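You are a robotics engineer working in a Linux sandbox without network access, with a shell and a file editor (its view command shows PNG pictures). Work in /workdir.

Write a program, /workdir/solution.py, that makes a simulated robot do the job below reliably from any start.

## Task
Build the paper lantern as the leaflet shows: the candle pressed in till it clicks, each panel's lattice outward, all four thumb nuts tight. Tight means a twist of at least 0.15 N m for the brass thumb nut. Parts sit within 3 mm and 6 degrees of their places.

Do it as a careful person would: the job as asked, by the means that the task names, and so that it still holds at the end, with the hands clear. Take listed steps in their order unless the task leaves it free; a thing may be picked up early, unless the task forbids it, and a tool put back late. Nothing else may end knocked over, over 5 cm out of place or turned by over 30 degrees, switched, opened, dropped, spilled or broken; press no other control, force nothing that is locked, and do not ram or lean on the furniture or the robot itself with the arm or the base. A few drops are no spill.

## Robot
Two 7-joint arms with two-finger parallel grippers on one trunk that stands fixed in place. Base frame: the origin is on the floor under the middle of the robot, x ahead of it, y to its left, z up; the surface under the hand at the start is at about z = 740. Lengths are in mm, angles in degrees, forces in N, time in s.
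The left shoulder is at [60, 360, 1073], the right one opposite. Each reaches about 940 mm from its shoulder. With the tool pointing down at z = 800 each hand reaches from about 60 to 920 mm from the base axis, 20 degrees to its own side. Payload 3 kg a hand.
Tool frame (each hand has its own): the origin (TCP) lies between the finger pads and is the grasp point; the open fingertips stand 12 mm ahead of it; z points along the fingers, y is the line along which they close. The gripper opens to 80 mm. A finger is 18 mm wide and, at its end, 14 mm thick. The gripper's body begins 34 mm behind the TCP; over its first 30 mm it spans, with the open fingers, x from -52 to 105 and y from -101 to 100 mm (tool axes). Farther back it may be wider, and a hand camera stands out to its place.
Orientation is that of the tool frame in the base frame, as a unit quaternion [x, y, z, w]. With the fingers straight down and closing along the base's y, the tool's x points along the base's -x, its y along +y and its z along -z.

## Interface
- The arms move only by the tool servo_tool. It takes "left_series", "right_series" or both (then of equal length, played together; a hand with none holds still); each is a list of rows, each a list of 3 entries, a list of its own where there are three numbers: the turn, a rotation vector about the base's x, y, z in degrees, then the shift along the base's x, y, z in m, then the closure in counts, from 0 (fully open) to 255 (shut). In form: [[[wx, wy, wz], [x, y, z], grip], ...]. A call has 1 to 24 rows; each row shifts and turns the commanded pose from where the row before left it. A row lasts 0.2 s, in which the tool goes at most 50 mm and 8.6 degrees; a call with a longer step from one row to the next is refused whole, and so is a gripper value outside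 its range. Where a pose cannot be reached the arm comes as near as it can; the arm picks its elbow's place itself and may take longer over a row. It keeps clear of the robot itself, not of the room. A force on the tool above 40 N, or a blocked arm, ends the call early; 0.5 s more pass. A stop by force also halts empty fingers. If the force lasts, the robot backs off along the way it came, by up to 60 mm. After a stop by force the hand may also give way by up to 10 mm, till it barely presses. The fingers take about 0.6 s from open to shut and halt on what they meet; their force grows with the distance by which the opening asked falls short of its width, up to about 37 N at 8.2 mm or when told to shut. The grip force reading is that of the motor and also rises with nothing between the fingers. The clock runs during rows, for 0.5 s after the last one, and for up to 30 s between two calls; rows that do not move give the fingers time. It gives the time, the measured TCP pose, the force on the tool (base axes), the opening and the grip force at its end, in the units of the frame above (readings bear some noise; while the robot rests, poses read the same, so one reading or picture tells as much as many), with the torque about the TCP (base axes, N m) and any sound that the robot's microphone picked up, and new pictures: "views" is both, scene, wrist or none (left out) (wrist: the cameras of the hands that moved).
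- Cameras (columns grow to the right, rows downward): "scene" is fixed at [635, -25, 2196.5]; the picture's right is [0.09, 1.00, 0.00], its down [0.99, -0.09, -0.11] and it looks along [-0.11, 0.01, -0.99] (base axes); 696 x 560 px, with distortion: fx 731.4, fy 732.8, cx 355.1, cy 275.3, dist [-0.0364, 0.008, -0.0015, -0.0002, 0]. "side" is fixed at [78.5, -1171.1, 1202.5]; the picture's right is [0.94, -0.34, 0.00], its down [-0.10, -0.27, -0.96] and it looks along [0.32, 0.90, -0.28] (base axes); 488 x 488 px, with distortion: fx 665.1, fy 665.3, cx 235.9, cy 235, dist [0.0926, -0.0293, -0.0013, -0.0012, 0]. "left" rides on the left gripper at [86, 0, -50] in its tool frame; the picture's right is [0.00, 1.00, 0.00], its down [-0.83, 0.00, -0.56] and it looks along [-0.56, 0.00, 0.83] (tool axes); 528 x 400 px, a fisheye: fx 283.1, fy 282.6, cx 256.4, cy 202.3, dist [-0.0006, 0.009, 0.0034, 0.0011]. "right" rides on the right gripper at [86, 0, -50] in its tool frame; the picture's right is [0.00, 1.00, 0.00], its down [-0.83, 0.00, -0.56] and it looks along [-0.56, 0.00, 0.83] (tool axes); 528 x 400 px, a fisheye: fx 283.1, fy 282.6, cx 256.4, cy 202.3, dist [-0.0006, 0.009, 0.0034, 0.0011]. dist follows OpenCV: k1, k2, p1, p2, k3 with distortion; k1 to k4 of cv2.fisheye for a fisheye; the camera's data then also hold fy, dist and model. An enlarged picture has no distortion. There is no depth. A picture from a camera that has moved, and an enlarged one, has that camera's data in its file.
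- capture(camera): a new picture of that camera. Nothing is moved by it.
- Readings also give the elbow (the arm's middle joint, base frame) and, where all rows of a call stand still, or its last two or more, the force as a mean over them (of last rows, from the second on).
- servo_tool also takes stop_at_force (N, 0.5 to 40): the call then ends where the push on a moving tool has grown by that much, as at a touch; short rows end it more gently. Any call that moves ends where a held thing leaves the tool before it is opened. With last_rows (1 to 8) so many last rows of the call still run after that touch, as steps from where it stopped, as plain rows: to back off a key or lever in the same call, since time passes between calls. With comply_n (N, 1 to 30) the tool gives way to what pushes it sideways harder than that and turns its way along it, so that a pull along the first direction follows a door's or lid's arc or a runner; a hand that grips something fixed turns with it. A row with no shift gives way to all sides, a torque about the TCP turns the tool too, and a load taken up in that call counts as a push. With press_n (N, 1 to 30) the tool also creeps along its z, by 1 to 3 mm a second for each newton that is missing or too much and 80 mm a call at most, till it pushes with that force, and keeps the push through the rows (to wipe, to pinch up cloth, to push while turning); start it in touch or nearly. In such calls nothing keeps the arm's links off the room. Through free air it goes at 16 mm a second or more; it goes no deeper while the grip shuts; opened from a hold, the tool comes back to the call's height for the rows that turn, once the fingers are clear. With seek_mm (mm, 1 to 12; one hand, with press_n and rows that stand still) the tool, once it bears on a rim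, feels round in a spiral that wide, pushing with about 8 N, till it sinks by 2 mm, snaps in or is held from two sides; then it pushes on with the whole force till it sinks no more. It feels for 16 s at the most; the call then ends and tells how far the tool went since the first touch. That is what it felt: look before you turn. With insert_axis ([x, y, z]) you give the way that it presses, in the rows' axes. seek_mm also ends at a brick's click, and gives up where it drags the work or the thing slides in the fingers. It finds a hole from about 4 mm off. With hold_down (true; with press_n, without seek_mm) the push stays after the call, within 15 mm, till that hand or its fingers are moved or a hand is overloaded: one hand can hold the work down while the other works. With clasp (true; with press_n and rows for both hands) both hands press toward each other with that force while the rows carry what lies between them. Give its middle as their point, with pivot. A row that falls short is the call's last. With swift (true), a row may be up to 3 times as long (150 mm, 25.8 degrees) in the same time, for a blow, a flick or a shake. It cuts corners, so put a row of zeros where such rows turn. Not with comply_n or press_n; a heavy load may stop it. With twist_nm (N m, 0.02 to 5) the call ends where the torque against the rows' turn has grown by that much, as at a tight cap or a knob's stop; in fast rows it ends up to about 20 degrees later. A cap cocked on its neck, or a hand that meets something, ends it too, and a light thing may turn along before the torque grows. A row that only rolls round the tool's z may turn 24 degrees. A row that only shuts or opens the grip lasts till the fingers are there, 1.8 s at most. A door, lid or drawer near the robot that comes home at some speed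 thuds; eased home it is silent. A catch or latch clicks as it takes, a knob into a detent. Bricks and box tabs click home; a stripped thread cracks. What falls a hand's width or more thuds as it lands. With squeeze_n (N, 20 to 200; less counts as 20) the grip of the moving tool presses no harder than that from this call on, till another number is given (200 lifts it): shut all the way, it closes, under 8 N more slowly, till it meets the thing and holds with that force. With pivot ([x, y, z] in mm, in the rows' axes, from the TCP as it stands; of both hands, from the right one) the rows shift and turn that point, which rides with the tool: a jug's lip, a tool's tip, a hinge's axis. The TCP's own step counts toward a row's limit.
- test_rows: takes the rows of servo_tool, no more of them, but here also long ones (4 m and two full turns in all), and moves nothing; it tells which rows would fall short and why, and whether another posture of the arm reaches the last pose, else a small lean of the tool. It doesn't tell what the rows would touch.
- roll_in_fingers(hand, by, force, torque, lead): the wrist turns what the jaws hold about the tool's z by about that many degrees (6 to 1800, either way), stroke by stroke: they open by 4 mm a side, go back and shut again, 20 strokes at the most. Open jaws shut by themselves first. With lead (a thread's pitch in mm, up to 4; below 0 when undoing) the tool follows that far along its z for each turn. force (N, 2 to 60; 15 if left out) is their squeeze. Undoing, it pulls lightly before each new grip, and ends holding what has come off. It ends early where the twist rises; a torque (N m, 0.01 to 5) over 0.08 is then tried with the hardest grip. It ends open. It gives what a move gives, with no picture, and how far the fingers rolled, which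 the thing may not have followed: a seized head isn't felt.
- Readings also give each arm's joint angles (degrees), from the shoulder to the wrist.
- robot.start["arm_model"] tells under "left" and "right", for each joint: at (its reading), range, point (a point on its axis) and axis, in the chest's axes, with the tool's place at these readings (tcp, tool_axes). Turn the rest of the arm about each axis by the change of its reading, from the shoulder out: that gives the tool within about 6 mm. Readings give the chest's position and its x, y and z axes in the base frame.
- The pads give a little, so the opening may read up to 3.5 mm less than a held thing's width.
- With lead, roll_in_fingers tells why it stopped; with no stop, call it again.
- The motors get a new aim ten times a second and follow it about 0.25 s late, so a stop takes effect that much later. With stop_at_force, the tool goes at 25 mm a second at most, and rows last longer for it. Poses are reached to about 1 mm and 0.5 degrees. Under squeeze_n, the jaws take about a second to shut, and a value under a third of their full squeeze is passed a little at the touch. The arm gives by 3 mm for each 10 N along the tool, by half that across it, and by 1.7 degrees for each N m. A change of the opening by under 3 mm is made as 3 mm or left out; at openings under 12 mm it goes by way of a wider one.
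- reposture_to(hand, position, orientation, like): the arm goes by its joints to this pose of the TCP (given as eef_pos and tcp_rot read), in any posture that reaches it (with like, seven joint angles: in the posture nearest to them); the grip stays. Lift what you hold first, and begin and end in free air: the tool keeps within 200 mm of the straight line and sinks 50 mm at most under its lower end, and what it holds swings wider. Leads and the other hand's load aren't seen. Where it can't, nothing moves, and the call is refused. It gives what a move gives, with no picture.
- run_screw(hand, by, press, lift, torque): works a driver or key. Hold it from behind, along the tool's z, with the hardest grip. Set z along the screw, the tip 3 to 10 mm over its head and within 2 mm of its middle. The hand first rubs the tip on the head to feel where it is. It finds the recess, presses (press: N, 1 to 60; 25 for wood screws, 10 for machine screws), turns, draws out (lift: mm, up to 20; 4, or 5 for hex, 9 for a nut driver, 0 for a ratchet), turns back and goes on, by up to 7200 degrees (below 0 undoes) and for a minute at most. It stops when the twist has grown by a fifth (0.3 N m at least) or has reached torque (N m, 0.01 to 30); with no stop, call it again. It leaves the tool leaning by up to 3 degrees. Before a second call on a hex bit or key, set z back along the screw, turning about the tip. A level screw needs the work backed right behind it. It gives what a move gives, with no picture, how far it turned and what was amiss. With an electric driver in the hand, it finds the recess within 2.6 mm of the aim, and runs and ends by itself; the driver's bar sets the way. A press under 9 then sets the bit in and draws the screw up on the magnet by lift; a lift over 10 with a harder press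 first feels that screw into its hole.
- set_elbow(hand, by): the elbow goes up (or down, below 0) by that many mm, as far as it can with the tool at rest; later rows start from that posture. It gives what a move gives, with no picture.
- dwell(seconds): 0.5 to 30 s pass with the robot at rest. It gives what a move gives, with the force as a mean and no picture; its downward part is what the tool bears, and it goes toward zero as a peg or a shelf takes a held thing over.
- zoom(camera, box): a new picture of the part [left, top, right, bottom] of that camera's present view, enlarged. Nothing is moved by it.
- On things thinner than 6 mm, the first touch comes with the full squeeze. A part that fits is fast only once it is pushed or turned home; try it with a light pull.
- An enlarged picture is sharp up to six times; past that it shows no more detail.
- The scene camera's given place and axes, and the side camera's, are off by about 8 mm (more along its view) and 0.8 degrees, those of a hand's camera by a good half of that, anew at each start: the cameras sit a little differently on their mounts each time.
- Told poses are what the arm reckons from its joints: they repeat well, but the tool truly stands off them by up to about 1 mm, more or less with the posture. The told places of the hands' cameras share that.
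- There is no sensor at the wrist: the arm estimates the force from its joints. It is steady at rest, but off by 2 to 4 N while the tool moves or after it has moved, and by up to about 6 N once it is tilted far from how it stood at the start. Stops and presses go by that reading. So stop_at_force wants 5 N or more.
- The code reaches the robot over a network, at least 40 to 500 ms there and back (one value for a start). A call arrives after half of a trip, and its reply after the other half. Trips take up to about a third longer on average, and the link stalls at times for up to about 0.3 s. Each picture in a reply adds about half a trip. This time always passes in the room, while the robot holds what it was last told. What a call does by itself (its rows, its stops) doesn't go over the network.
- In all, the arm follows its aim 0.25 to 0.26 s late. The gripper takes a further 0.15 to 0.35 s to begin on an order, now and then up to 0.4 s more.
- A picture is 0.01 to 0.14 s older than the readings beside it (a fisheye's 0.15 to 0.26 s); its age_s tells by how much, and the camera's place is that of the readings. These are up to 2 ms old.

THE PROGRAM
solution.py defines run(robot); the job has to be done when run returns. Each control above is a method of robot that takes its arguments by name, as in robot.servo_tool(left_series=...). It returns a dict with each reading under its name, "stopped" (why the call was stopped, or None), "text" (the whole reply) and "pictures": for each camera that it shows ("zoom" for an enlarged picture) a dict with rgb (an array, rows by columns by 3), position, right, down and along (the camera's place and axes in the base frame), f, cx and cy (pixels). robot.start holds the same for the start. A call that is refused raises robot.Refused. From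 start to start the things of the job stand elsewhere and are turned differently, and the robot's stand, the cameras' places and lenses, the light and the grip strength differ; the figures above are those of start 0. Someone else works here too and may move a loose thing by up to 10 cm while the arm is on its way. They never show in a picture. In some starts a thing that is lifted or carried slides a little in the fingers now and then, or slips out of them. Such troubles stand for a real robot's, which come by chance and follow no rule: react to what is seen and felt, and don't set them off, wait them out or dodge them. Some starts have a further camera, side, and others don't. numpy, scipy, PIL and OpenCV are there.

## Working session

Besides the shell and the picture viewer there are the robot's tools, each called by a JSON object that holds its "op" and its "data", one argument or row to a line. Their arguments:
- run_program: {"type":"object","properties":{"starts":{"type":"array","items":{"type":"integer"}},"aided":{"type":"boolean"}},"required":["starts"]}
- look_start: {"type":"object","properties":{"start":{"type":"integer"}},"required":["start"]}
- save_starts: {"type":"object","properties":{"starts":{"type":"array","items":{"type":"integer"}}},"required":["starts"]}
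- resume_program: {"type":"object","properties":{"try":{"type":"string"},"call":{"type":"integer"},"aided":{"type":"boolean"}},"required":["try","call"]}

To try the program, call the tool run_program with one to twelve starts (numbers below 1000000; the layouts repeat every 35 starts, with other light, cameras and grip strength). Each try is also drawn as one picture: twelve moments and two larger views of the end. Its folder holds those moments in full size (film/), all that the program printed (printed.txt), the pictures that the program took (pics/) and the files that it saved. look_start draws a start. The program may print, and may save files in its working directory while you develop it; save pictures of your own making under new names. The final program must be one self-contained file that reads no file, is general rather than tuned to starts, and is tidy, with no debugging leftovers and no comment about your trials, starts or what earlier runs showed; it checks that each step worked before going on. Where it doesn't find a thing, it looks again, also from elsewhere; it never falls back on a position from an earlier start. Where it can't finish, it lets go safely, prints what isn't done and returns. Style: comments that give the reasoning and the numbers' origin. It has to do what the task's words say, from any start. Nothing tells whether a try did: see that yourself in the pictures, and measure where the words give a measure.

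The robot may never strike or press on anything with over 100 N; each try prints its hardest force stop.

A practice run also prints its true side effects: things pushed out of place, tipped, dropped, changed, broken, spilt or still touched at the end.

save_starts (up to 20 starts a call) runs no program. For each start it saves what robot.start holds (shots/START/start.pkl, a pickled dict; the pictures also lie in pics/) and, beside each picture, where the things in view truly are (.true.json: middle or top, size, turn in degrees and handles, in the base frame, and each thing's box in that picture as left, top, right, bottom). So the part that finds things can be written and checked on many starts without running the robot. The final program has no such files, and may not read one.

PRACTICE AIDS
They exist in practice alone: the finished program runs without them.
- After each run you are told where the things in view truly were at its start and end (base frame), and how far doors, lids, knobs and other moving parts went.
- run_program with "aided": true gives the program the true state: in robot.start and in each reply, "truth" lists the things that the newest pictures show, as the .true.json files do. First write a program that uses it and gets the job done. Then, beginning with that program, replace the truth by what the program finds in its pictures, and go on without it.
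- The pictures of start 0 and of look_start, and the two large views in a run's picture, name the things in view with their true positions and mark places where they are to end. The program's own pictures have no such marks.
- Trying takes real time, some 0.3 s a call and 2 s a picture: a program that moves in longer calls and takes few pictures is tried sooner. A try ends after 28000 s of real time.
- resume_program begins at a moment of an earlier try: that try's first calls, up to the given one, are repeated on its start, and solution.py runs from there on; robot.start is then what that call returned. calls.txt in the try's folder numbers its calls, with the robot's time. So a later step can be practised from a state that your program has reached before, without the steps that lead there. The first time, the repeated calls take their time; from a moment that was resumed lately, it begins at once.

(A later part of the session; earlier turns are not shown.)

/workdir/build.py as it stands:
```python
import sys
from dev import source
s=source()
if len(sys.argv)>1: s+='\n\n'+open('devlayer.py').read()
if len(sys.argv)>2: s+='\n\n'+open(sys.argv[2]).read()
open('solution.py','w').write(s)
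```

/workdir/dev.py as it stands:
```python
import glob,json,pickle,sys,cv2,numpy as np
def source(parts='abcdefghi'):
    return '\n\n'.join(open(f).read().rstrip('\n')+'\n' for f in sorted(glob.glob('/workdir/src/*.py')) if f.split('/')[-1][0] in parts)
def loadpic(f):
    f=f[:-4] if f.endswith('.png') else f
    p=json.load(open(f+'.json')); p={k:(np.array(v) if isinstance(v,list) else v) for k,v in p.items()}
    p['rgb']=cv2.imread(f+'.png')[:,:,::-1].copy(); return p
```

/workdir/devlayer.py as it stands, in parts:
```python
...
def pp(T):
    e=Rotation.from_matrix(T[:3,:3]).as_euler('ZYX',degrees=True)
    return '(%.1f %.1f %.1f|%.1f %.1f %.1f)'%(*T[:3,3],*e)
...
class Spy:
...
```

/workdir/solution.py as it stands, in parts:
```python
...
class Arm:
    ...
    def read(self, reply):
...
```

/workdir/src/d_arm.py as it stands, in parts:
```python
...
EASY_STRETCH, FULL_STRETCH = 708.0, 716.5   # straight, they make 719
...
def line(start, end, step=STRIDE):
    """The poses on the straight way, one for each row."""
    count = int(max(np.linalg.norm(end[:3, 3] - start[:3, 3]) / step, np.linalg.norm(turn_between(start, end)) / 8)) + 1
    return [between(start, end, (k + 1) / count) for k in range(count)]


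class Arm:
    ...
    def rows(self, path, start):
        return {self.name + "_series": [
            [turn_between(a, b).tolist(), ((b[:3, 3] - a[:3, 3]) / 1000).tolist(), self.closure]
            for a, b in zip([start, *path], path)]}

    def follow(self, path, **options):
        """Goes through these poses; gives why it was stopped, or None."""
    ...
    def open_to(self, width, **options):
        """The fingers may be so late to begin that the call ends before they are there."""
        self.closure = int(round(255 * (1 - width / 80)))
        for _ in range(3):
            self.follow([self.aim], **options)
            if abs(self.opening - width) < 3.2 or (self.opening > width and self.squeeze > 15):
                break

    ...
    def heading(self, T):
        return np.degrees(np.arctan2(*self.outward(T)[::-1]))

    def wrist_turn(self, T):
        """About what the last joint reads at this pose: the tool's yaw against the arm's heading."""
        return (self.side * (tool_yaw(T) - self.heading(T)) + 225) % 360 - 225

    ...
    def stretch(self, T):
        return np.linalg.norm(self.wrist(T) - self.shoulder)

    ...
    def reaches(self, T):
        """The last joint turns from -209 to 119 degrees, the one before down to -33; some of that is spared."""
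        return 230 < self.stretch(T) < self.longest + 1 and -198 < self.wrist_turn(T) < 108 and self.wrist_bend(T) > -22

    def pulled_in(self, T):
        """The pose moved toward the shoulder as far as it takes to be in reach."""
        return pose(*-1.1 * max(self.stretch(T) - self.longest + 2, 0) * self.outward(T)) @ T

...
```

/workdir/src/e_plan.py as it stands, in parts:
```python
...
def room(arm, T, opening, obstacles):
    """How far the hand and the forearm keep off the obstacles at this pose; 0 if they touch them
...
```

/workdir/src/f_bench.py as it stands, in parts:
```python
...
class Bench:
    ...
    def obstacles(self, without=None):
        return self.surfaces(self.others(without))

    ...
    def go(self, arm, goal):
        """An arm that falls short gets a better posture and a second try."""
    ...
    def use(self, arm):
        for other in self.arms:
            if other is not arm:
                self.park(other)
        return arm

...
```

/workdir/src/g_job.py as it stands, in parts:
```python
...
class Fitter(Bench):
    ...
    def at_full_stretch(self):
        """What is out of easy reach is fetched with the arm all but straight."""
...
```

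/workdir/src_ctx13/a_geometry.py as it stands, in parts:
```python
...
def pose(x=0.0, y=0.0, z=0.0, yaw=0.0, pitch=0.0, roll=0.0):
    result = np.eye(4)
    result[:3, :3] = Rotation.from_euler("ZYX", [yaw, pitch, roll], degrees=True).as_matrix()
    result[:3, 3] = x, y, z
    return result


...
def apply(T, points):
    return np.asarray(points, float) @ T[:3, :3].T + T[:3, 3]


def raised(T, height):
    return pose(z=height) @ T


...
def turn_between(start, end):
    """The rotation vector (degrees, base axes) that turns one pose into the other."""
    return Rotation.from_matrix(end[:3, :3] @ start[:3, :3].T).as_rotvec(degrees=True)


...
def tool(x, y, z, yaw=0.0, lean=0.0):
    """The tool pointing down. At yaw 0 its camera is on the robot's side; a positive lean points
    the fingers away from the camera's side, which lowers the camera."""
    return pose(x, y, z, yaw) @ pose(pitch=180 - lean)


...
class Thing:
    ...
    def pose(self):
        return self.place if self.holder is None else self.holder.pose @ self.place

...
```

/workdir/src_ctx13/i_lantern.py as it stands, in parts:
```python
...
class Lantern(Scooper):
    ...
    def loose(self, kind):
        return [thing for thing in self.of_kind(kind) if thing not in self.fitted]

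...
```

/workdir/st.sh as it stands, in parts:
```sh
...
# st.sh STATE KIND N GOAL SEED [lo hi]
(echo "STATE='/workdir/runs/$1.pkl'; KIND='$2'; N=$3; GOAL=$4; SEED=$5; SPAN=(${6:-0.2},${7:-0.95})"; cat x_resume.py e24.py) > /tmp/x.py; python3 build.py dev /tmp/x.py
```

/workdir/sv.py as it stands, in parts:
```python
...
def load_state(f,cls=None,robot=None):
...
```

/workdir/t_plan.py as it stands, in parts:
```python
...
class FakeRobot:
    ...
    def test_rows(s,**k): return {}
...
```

```bash
cd /workdir && cat > /tmp/d2.py <<'E'
import sys; sys.path.insert(0,'/workdir')
from sv import *
b=load_state('runs/058_start108/step602.pkl')
nut=b.loose('nut')[0]; arm=b.arms[0]
obs=b.obstacles(nut); obs=obs[np.linalg.norm(obs[:,:2]-nut.pose[:2,3],axis=1)<420]
def col(T,o): return min(room(arm,arm.pulled_in(raised(T,h)),o,obs) for h in range(0,140,10))
with b.at_full_stretch():
    R=[]
    for yaw in np.arange(-180,-90,5):
        for lean in (-30,-36,-42,-46,-50):
            for x in (4,7):
                for a in (0,-12,12,-23.5,23.5):
                    o=min(80,37+2*abs(a))
                    T=nut.pose@pose(yaw=yaw)@tool(x,0,17,0,lean)@pose(y=a)
                    if arm.stretch(raised(T,25))<717 and arm.stretch(T)<717 and room(arm,T,o,obs)>0: R.append((round(float(col(T,o)),1),round(arm.stretch(T)),round(arm.wrist_turn(T)),lean,int(x),a,o))
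    for r in sorted(R)[::-1][:10]: print(r)
    print('free'); R=[]; rng=np.random.default_rng(0)
    def ev(g):
        yaw,lean,roll,x,a,z=g; o=min(80,37+2*abs(a))
        T=nut.pose@pose(yaw=yaw)@tool(x,0,z,0,lean)@pose(roll=roll)@pose(y=a)
        tips=apply(T,[(sx*9,sy*o/2,10.5) for sx in(-1,1) for sy in (-1,1)])[:,2]-740
        hi=max(min(tips[0],tips[2]),min(tips[1],tips[3]))
        if not arm.reaches(T) or abs(x)>7 or abs(a)>24 or hi>10: return -1
        return room(arm,T,o,obs) and col(T,o)
    G=rng.uniform((20,15,-25,-7,-24,15),(100,50,25,0,24,24),(4000,6))
    for st in (3,2,1.5,1):
        S=np.array([ev(g) for g in G]); k=np.argsort(-S)[:12]; top=G[k]; best=S[k]; G=np.r_[top,np.repeat(top,25,0)+rng.normal(0,st,(300,6))]
    for g,s in list(zip(top,best))[:5]: print(round(s,1),g.round(1))
E
time python3 /tmp/d2.py
```

```text
(11.9, 717, -222, -46, 7, 12, 61)
(11.8, 709, -221, -46, 7, 0, 37)
(11.3, 715, 134, -46, 7, 0, 37)
(9.6, 717, 134, -46, 4, 0, 37)
(8.8, 711, -221, -46, 4, 0, 37)
(8.0, 711, -221, -42, 7, 0, 37)
(7.4, 706, 134, -46, 7, -12, 61)
(7.3, 712, -212, -46, 7, 23.5, 80)
(6.3, 713, 129, -46, 7, -12, 61)
(6.1, 714, 129, -46, 4, -12, 61)
free
9.7 [72.1 33.7  3.  -7.  24.  21.5]
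9.1 [74.3 33.4  2.6 -5.1 23.1 22.2]
8.7 [70.7 34.1  2.2 -6.3 22.3 21.1]
8.5 [69.4 35.   3.3 -6.6 22.9 21.5]
8.2 [71.1 33.2  4.2 -6.9 22.7 22.3]
real	0m4.925s
user	0m4.840s
sys	0m0.132s
```

```bash
cd /workdir && cat > /tmp/d2.py <<'E'
import sys; sys.path.insert(0,'/workdir')
from sv import *
b=load_state('runs/058_start108/step602.pkl')
nut=b.loose('nut')[0]; arm=b.arms[0]; nut.pose=pose(921,-242,740)
L=pose(817,-193,740,-5.5)
board=apply(L,[(u*.5,v,u*.866) for u in np.arange(0,320,4.) for v in (0,6,15,30,50,80)])
b.clutter=board
obs=b.obstacles(nut); obs=obs[np.linalg.norm(obs[:,:2]-nut.pose[:2,3],axis=1)<420]
def col(T,o): return min(room(arm,arm.pulled_in(raised(T,h)),o,obs) for h in range(0,140,10))
def slant(T,o): return min(room(arm,T@pose(z=-h),o,obs) for h in range(0,140,10))
with b.at_full_stretch():
  for way in (col,slant):
    for name,yaws,leans in (('pos',np.arange(20,90,4),(24,28,32)),('neg',np.arange(-185,-110,4),(-30,-36,-42,-46))):
        R=[]
        for yaw in yaws:
            for lean in leans:
                for x in (0,7):
                    for a in (0,-12,12,-23.5,23.5):
                        o=min(80,37+2*abs(a))
                        T=nut.pose@pose(yaw=yaw)@tool(-x*np.sign(lean),0,17,0,lean)@pose(y=a)
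                        if arm.stretch(raised(T,25))<717 and arm.stretch(T)<717 and room(arm,T,o,obs)>0: R.append((round(float(way(T,o)),1),round(arm.stretch(T)),round(arm.wrist_turn(T)),lean,int(x),a,o))
        print(way.__name__,name,sorted(R)[::-1][:5]); print('   in range',[r for r in sorted(R)[::-1] if -205<r[2]<110][:3] if name=='neg' else '')
E
time python3 /tmp/d2.py
```

```text
col pos [(0.0, 717, -52, 32, 7, 23.5, 80), (0.0, 713, -47, 32, 7, 23.5, 80)]
   in range 
col neg [(6.1, 713, -224, -46, 7, 0, 37), (2.1, 716, -220, -46, 7, 12, 61), (2.1, 715, 129, -46, 7, -12, 61), (1.3, 709, 133, -46, 7, -12, 61), (0.9, 705, -223, -46, 7, -12, 61)]
   in range []
slant pos [(5.3, 717, -52, 32, 7, 23.5, 80), (2.1, 713, -47, 32, 7, 23.5, 80)]
   in range 
slant neg [(9.7, 709, 133, -46, 7, -12, 61), (9.0, 715, 129, -46, 7, -12, 61), (6.9, 712, 133, -42, 7, -12, 61), (6.2, 713, -224, -46, 7, 0, 37), (6.2, 705, -223, -46, 7, -12, 61)]
   in range []
real	0m1.823s
user	0m1.957s
sys	0m0.064s
```

```bash
cd /workdir && cat > /tmp/e.py <<'X'
def run(robot):
    b=load_state('/workdir/runs/058_start108/step602.pkl',Spy(robot)); ST['job']=b
    a=b.use(b.arms[0]); a.longest=FULL_STRETCH; a.open_to(37)
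    nut=pose(921,-242,740); h=a.heading(nut)
    def G(w,dz=0,lean=-46): return raised(nut@pose(yaw=h-w)@tool(7,0,17,0,lean),dz)
    # hover well to the right of the leaflet, same wrist geometry turned about the shoulder
    def S(T): return pose(60,-360,0,-14)@pose(-60,360)@T
    b.go(a,S(G(-190,200))); print(a.joints)
    for w in (-200,-210,-220,-230,-240):
        a.follow(line(a.aim,S(G(w,200)),20)); 
        v=robot.test_rows(**a.rows([S(G(w,100)),S(G(w,50)),S(G(w,0))],a.aim))
        print(w,round(a.stretch(G(w))),a.joints,np.round(turn_between(a.aim,a.hand.pose),1),v['text'][:200].replace('\n',' '))
    a.follow(line(a.aim,S(G(-224,200)),20)); a.follow(line(a.aim,S(G(-224,30)),20)); print(a.joints,pp(a.aim),pp(a.hand.pose))
    a.follow(line(a.aim,S(G(-224,200)),20))
X
cat x_resume.py /tmp/e.py > /tmp/x.py; python3 build.py dev /tmp/x.py
```

```text
(no output)
```

{"op": "resume_program", "data": {
  "try": "058_start108",
  "call": 602
}}

```text
start 108: the program ran to its end; ended at 1436 s after 15 calls; force stops 1, the hardest at 70 N; side effects: none; picture: runs/061_start108/film.png
truly, at the start (base frame, mm): lantern base middle [717.0, -70.0, 760.0], turned -6.0 degrees; lantern post middle [677.0, -214.0, 835.0], turned -19.0 degrees; paper panel middle [643.0, 137.0, 812.0], turned -90.0 degrees; lantern post middle [657.0, -271.0, 835.0], turned -109.0 degrees; paper panel middle [687.0, 137.0, 812.0], turned -90.0 degrees; lantern post middle [714.0, -290.0, 835.0], turned 71.0 degrees; paper panel middle [723.0, 137.0, 812.0], turned -90.0 degrees; lantern post middle [734.0, -234.0, 835.0], turned 161.0 degrees; paper panel middle [767.0, 138.0, 812.0], turned -90.0 degrees; lantern top frame middle [567.0, 322.0, 747.0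], turned 172.0 degrees; candle middle [738.0, -418.0, 758.0], turned 5.0 degrees; brass thumb nut middle [921.0, -242.0, 748.0], turned 136.0 degrees; brass thumb nut middle [462.0, -82.0, 748.0], turned -16.0 degrees; brass thumb nut middle [804.0, -245.0, 748.0], turned -56.0 degrees; brass thumb nut middle [581.0, -190.0, 748.0], turned 74.0 degrees; post stand middle [696.0, -252.0, 754.0], turned -109.0 degrees
truly, at the end (base frame, mm): lantern base middle [444.0, 49.0, 760.0], turned -40.0 degrees; lantern post middle [360.0, 41.0, 837.0], turned -44.0 degrees; paper panel middle [406.0, 3.0, 834.0], turned -39.0 degrees; lantern post middle [452.0, -35.0, 837.0], turned 48.0 degrees; paper panel middle [491.0, 11.0, 834.0], turned 50.0 degrees; lantern post middle [437.0, 134.0, 837.0], turned -134.0 degrees; paper panel middle [483.0, 95.0, 834.0], turned 141.0 degrees; lantern post middle [529.0, 57.0, 837.0], turned 141.0 degrees; paper panel middle [398.0, 87.0, 834.0], turned -129.0 degrees; lantern top frame middle [444.0, 49.0, 907.0], turned 141.0 degrees; candle middle [444.0, 49.0, 800.0], turned -25.0 degrees; brass thumb nut middle [921.0, -242.0, 748.0], turned 136.0 degrees; brass thumb nut middle [452.0, -35.0, 922.0], turned -78.0 degrees; brass thumb nut middle [436.0, 134.0, 922.0], turned 23.0 degrees; brass thumb nut middle [360.0, 41.0, 922.0], turned 144.0 degrees; lid middle [951.0, -583.0, 827.0], turned -90.0 degrees
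[-30.5, 57.3, 31.7, 73.5, -40.0, 12.1, -170.3]
-200 695 [-38.0, 62.9, 44.7, 71.9, -37.9, 17.2, -188.7] [-0.1  0.5  0. ] every row is in reach
-210 700 [-42.4, 68.8, 54.8, 69.1, -35.9, 24.0, -205.6] [-0.3 -0.   0.2] every row is in reach
-220 709 [-47.6, 95.7, 94.7, 60.6, -77.5, 49.2, -208.4] [-0.2  0.  -0. ] right hand would fall short: row 1, 2, 3 (row 1: joint 2, 7 at its end (1 is at the shoulder); short by 61.0 mm and 1.0 degrees; another posture of the arm reaches the last pose)
-230 723 [-47.4, 98.8, 99.5, 60.6, -82.2, 52.0, -208.7] [-0.3  0.1 -9.5] right hand would fall short: row 1, 2, 3 (row 1: joint 2, 7 at its end (1 is at the shoulder); short by 80.0 mm and 0.0 degrees; another posture of the arm reaches the last pose)
-240 741 [-47.4, 98.8, 99.5, 60.5, -82.2, 52.0, -208.7] [ -0.2   0.1 -19.5] right hand would fall short: row 1, 2, 3 (row 1: joint 2, 7 at its end (1 is at the shoulder); short by 71.0 mm and 1.0 degrees; another posture of the arm reaches the last pose)
[-43.2, 90.2, 64.3, 60.6, -71.3, 21.5, -188.1] (915.4 -452.4 827.4|19.1 -46.3 179.0) (915.4 -452.4 827.4|19.1 -46.3 179.0)
```

```bash
cd /workdir && ls && cp -r src src_ctx14 && wc -l src/* && cat build.py
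```

```text
build.py
cam.py
dev.py
devlayer.py
e1.py
e10.py
e11.py
e12.py
e13.py
e2.py
e20.py
e21.py
e22.py
e23.py
e24.py
e3.py
e4.py
e5.py
e6.py
e7.py
e8.py
e9.py
ed.py
exp.py
explib.py
go.sh
leaf.pkl
lg.sh
lib0.py
m.png
mont.py
o1.txt
pics
runs
shots
solution.py
src
src_ctx10
src_ctx11
src_ctx12
src_ctx13
src_ctx5
src_ctx7
src_ctx8
src_ctx9
st.sh
start0
sv.py
t1.py
t_acc.py
t_cl.py
t_cov.py
t_cs.py
t_d2.py
t_d3.py
t_d4.py
t_dbg.py
t_e.py
t_fd.py
t_fing.py
t_fing2.py
t_fl.py
t_h.py
t_lat.py
t_lat2.py
t_lat3.py
t_lay.py
t_leaf.py
t_lo.py
t_mc.py
t_n.py
t_nut.py
t_plan.py
t_reach.py
t_srch.py
t_st.py
t_survey.py
t_sv.py
t_x.py
truth.py
tw.py
view
x_resume.py
x_survey.py
   229 src/a_geometry.py
   153 src/b_camera.py
   328 src/c_vision.py
   259 src/d_arm.py
   214 src/e_plan.py
   417 src/f_bench.py
   573 src/g_job.py
   192 src/h_flat.py
   327 src/i_lantern.py
  2692 total
import sys
from dev import source
s=source()
if len(sys.argv)>1: s+='\n\n'+open('devlayer.py').read()
if len(sys.argv)>2: s+='\n\n'+open(sys.argv[2]).read()
open('solution.py','w').write(s)
```

```bash
cd /workdir && python3 build.py dev && python3 -c "import ast;ast.parse(open('solution.py').read())" && tail -5 solution.py && cat src/e_plan.py
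```

```text
_open=Arm.open_to
def open_to(s,w,**k):
    _open(s,w,**k)
    if w==0: log('shut',s.opening,s.reply[s.name+'_finger_force'])
Arm.open_to=open_to
# ---------------------------------------------------------------------------------------------
# Choosing grips and ways
# ---------------------------------------------------------------------------------------------

CLEAR_HEIGHT = 948.0   # the lantern with a nut standing on a stud reaches up to 939
SLIDERS = ("post", "panel", "candle")   # these can slide some 15 mm in the fingers and still be held


def hand_boxes(opening):
    """The hand as boxes in the tool frame (x, |y| and z, each from and to), as measured in
    pictures. All but the fingers carry a margin of 4 mm."""
    inner = opening / 2
    return np.array([
        [-9.5, 9.5, inner, inner + 15, -5, 10.5], [-6, 6, inner, inner + 15, 10, 12],   # fingertips
        [-11, 11, inner, inner + 19, -10, -5], [-12, 12, inner, inner + 28, -34, -10],  # fingers
        [-21, 21, 0, 105, -110, -33], [-30, 30, 0, 105, -110, -43],                     # body
        [70, 99, 0, 17, -110, -47], [28, 113, 0, 17, -110, -67],                        # camera
        [-57, -28, 0, 34, -110, -41],                                                   # plug
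        [-68, 68, 0, 68, -270, -106]])                                                  # wrist


def box_gaps(points, boxes):
    """From the nearest of these points to the nearest of these boxes; 0 inside."""
    outside = np.maximum(boxes[:, None, 0::2] - points, points - boxes[:, None, 1::2]).clip(0)
    return np.sqrt((outside ** 2).sum(-1).min(initial=1e6))


def room(arm, T, opening, obstacles):
    """How far the hand and the forearm keep off the obstacles at this pose; 0 if they touch them
    or the table."""
    boxes = hand_boxes(opening)
    extremes = np.stack([boxes[:, 0:2], boxes[:, [3, 3]] * [-1, 1], boxes[:, 4:6]], 1) * T[2, :3, None]
    lowest = T[2, 3] + extremes.min(2).sum(1).min()
    if lowest < TABLE + 1:
        return 0.0
    obstacles = obstacles[obstacles[:, 2] > lowest - 25]
    wrist, toward_elbow = arm.forearm(T)
    along = np.clip((obstacles - wrist) @ toward_elbow, 0, FOREARM)
    forearm = np.linalg.norm(obstacles - wrist - np.outer(along, toward_elbow), axis=1).min(initial=1e3) - 75
    fork = cdist(arm.fork(T), obstacles[obstacles[:, 2] > wrist[2] - 150]).min(initial=1e3) - arm.fork_radius
    local = apply(inverse(T), obstacles[np.linalg.norm(obstacles - T[:3, 3], axis=1) < 300])
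    local[:, 1] = np.abs(local[:, 1])
    return max(0.0, min(forearm, fork, box_gaps(local, boxes)))


def column_room(arm, T, opening, obstacles, straight=25):
    """The least room on the way up from this pose, whose first part has to be straight."""
    if not (arm.reaches(T) and arm.reaches(raised(T, straight))):
        return 0.0
    least = np.inf
    for height in (0, 15, 35, 60, 90, 130, 180):
        least = min(least, room(arm, arm.pulled_in(raised(T, height)), opening, obstacles))
        if least == 0:
            break
    return least


def load_room(load, T, obstacles):
    """How far the box around a thing keeps off the obstacles when the thing is at this pose."""
    corners = np.concatenate([solid.corners for solid in load.solids])
    near = obstacles[np.linalg.norm(obstacles - T[:3, 3], axis=1) < 200]
    return box_gaps(apply(inverse(T), near), np.c_[corners.min(0), corners.max(0)].reshape(1, 6))


def route(arm, start, goal, opening, obstacles, load=None, grip=None):
    """A clear way up, across and down, or None. load: what is held, with the tool at grip in its frame."""
    hang, floors = 35.0, [CLEAR_HEIGHT]
    slack = 2.4 if load is not None and load.kind in SLIDERS else 1
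    if load is not None:
        corners = apply(inverse(load.pose @ grip), load.corners())
        hang = max(12.0, *(T[2, 3] - apply(T, corners)[:, 2].min() for T in (start, goal)))
        floors = [TABLE + 45, TABLE + 110, CLEAR_HEIGHT]   # what is carried low cannot fall far
    inward = -arm.outward(between(start, goal, 0.5))
    aside = unit(goal[:2, 3] - start[:2, 3])[::-1] * [1, -1]
    for floor in floors:
        up, over = (raised(T, max(floor + hang - T[2, 3], 0)) for T in (start, goal))
        rising, sinking = (line(a, b) if a[2, 3] != b[2, 3] else [] for a, b in ((start, up), (over, goal)))
        margin = 0 if floor == CLEAR_HEIGHT else 12
        for bulge in (0 * inward, 70 * inward, 60 * aside, -60 * aside, 150 * inward):
            middle = arm.across(up, over, bulge)
            way = [arm.pulled_in(T) for T in rising + middle + sinking]
            margins = [0] * len(rising) + [margin] * len(middle) + [0] * len(sinking)
            if all(room(arm, T, opening, obstacles) > least
                   and (load is None or load_room(load, T @ inverse(grip), obstacles) > 2 + least * slack)
                   for T, least in zip(way, margins)):
                return way
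    return None


class Grip:
    """A tool pose in a part's frame, the part's width there, and what speaks against this grip.
    The hand may come down that far aside, wide open; the jaws then draw the part to their middle."""

    def __init__(self, place, width, cost, aside=0.0):
        self.place, self.start, self.width, self.cost = place, place @ pose(y=aside), width, cost
        self.opening = 80.0 if aside else width + 14 if width > 5 else 12.5   # the panels stand close together


def grips(width, places, yaws, leans, frame=np.eye(4), cost=0.0):
    """Leaning, and gripping off the first place, are for where nothing else reaches."""
    return [Grip(frame @ tool(*place, yaw, lean), width,
                 cost + abs(lean) / 8 + np.linalg.norm(np.subtract(place, places[0])) / 25)
            for place in places for yaw in yaws for lean in leans]


def with_off_centre(choices):
    """For a part so near to something tall that the hand has no room right over it."""
    return choices + [Grip(grip.place, grip.width, grip.cost + 5, side * (35 - grip.width / 2))
                      for grip in choices for side in (-1, 1)]


def both_ways(*angles):
    return [0] + [sign * angle for angle in angles for sign in (-1, 1)]


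ALL_ROUND = range(0, 360, 15)
LYING = pose(z=18, pitch=90) @ pose(z=-CANDLE_LENGTH / 2)   # the candle on its side, seen from the table
# The fingertips stand 12 mm ahead of the TCP: these heights keep them 3 mm off what lies below.
GRIPS = {
    "base": [grip for lean in both_ways(10, 20)   # by the cup, which is so low that all its height is needed
             for grip in grips(44, [(0, 0, BASE_TOP + 12.5 + abs(lean) / 8)], ALL_ROUND, [lean])],
    "post": grips(20, [(0, 0, POST_LENGTH - 8)], (0, 90, 180, 270), both_ways(8, 16, 24, 32, 40)),
    # A deep grip is the safer one. The camera has to look past the panel's end, to see its lower corner.
    "panel": [grip for depth, cost in ((15, 0), (9, 1.5), (4.5, 4)) for grip in
              grips(4.5, [(x, 0, PANEL_HEIGHT - depth) for x in both_ways(15, 30)], (0, 180), both_ways(8, 16, 24, 32), cost=cost)
              if abs((grip.place @ MOUNT)[0, 3]) > 70],
    "frame": [grip for side in (0, 90, 180, 270) for grip in
              grips(26, [(x, 62, 15.5) for x in both_ways(20)], (0, 180), both_ways(10, 20), pose(yaw=side))],
    "nut": grips(23, [(0, 0, 15), (0, 0, 18.5)], ALL_ROUND, [0]),   # upright, to be turned about the tool's axis
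    # Taken at a slant while it lies, the candle comes upright at the opposite slant.
    "candle": [Grip(tool(-1, 0, 35, 0, lean), 36, abs(lean - 45) / 8) for lean in (45, 40, 50)]
    + grips(36, [(0, 0, 42)], range(0, 360, 30), both_ways(20), cost=2),   # if it has landed on its foot
}
# For merely moving a part to a better place. Beside the posts the hand may have room only along
# the candle; it is then taken by its ends, above the wick.
ANY_GRIPS = {
    "nut": grips(23, [(0, 0, 16)], ALL_ROUND, both_ways(10, 20, 30))
    + [Grip(pose(yaw=yaw) @ tool(-7 * np.sign(lean), 0, 17, 0, lean), 23, abs(lean) / 8 + 1)   # with the very tips
       for yaw in ALL_ROUND for lean in (30, -30, -36, -42)],
    "candle": [Grip(inverse(LYING) @ pose(x, 0, 18, roll=roll) @ tool(0, 0, 0, yaw, lean) @ pose(z=-1 - abs(roll) / 6),
                    36, abs(lean) / 8 + abs(x) / 8 + abs(roll) / 5)
               for x in both_ways(17) for roll in both_ways(12, 24) for yaw in (0, 180) for lean in both_ways(15, 30, 42)]
    + [Grip(inverse(LYING) @ pose(z=18) @ tool(0, 0, 0, yaw, lean) @ pose(z=-15.5), CANDLE_LENGTH, 3 + abs(lean) / 8)
       for yaw in (90, 270) for lean in both_ways(15, 30, 42)],
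    "frame": GRIPS["frame"],
    "post": [grip for side in (0, 90, 180, 270) for grip in
             grips(20, [(z, 0, 6) for z in (65, 35, 95, 5, 120)], (0, 180), both_ways(15, 30), pose(yaw=side, pitch=-90))],
}
# A fallen post is taken at a slant, like the candle, and by the side that is up.
UPRIGHTING = [Grip(pose(yaw=side) @ tool(-lean / 7, 0, POST_LENGTH - 18, 0, lean), 20, lean / 20)
              for side in (0, 90, 180, 270) for lean in (0, 20, 32, 45, 50)]
TIPPING = (-46, 32)   # the leans at which the plug and the camera just clear the table
# Heights over its seat at which a part is lined up: just over where it first meets anything.
# A post may have slid; a panel has to pass the studs' tips first, then the tops of the grooves.
LINE_UP = {"candle": (28,), "post": (44, 24), "panel": (158, 134), "frame": (27,), "nut": (16,)}


def grips_as_it_lies(nut, leans):
    """Grips across a nut's flange, however it lies. With the tool at a slant the fingers stay a
    little short, so that their tips still clear the table when the slant is reversed."""
    axis, middle = nut.pose[:3, 2], apply(nut.pose, (0, 0, 10.5))
    yaws = range(0, 360, 20) if abs(axis[2]) > 0.7 else np.degrees(np.arctan2(axis[1], axis[0])) + np.array([0, 180])
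    floor = nut.corners()[:, 2].min()
    return [Grip(inverse(nut.pose) @ pose(*middle[:2], floor, yaw) @ tool(-4 * np.sign(lean), 0, 16, 0, lean), 23, abs(lean) / 20)
            for yaw in yaws for lean in leans]


class Seat(Thing):
    """Where a part is to go, in the lantern, a stand or on the table, and what speaks against this place."""

    def __init__(self, place, holder=None, cost=0.0):
        super().__init__("seat", place, holder, [])
        self.cost = cost
        self.in_lantern = holder is not None and holder.kind == "base"

    def heights(self, kind):
        return LINE_UP[kind] if self.in_lantern or kind == "post" else (25,)

    def taking(self, thing, grip):
        return self


class TiltedSeat(Seat):
    """Its place is that of the tool: the part is set on the table below, as it then hangs."""

    def taking(self, thing, grip):
        place = self.place @ inverse(grip.place)
        lowest = min(apply(place, solid.corners)[:, 2].min() for solid in thing.solids)
        if tilt_of(place) < tilt_of(thing.pose) - 65:
            return Seat(raised(place, TABLE - lowest), cost=self.cost)
        return None


def plans_for(arm, thing, choices, seats, obstacles, tried):
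    """Ways (cost, grip, seat) in which this arm can take the thing and set it down. A grip that has
    been tried on it counts as worse."""
    plans = []
    costs = {grip: grip.cost + 1.2 * tried.count((arm, thing, grip)) for grip in choices}
    for grip in sorted(choices, key=costs.get):
        if plans and costs[grip] > min(plan[0] for plan in plans):
            break
        start = thing.pose @ grip.start
        start_room = column_room(arm, start, grip.opening, obstacles)
        for seat in filter(None, [seat.taking(thing, grip) for seat in seats if start_room > 0]):
            end = seat.pose @ grip.place
            end_room = column_room(arm, end, grip.opening, obstacles, seat.heights(thing.kind)[0])
            if end_room > 0:
                # Room counts most; then a short way for the last joint, well within its range. A wrist
                # that is all but straight follows badly.
                turns = np.array([arm.wrist_turn(start), arm.wrist_turn(end)]) + 40
                strain = np.ptp(turns) / 300 + (np.abs(turns) / 400 + (np.abs(turns) - 100).clip(0) / 80).sum()
                strain += sum(max(15 - arm.wrist_bend(T), 0) for T in (start, end)) / 10
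                plans.append((costs[grip] + seat.cost + 5 / (1 + start_room) + 5 / (1 + end_room) + strain, grip, seat))
    return plans
```

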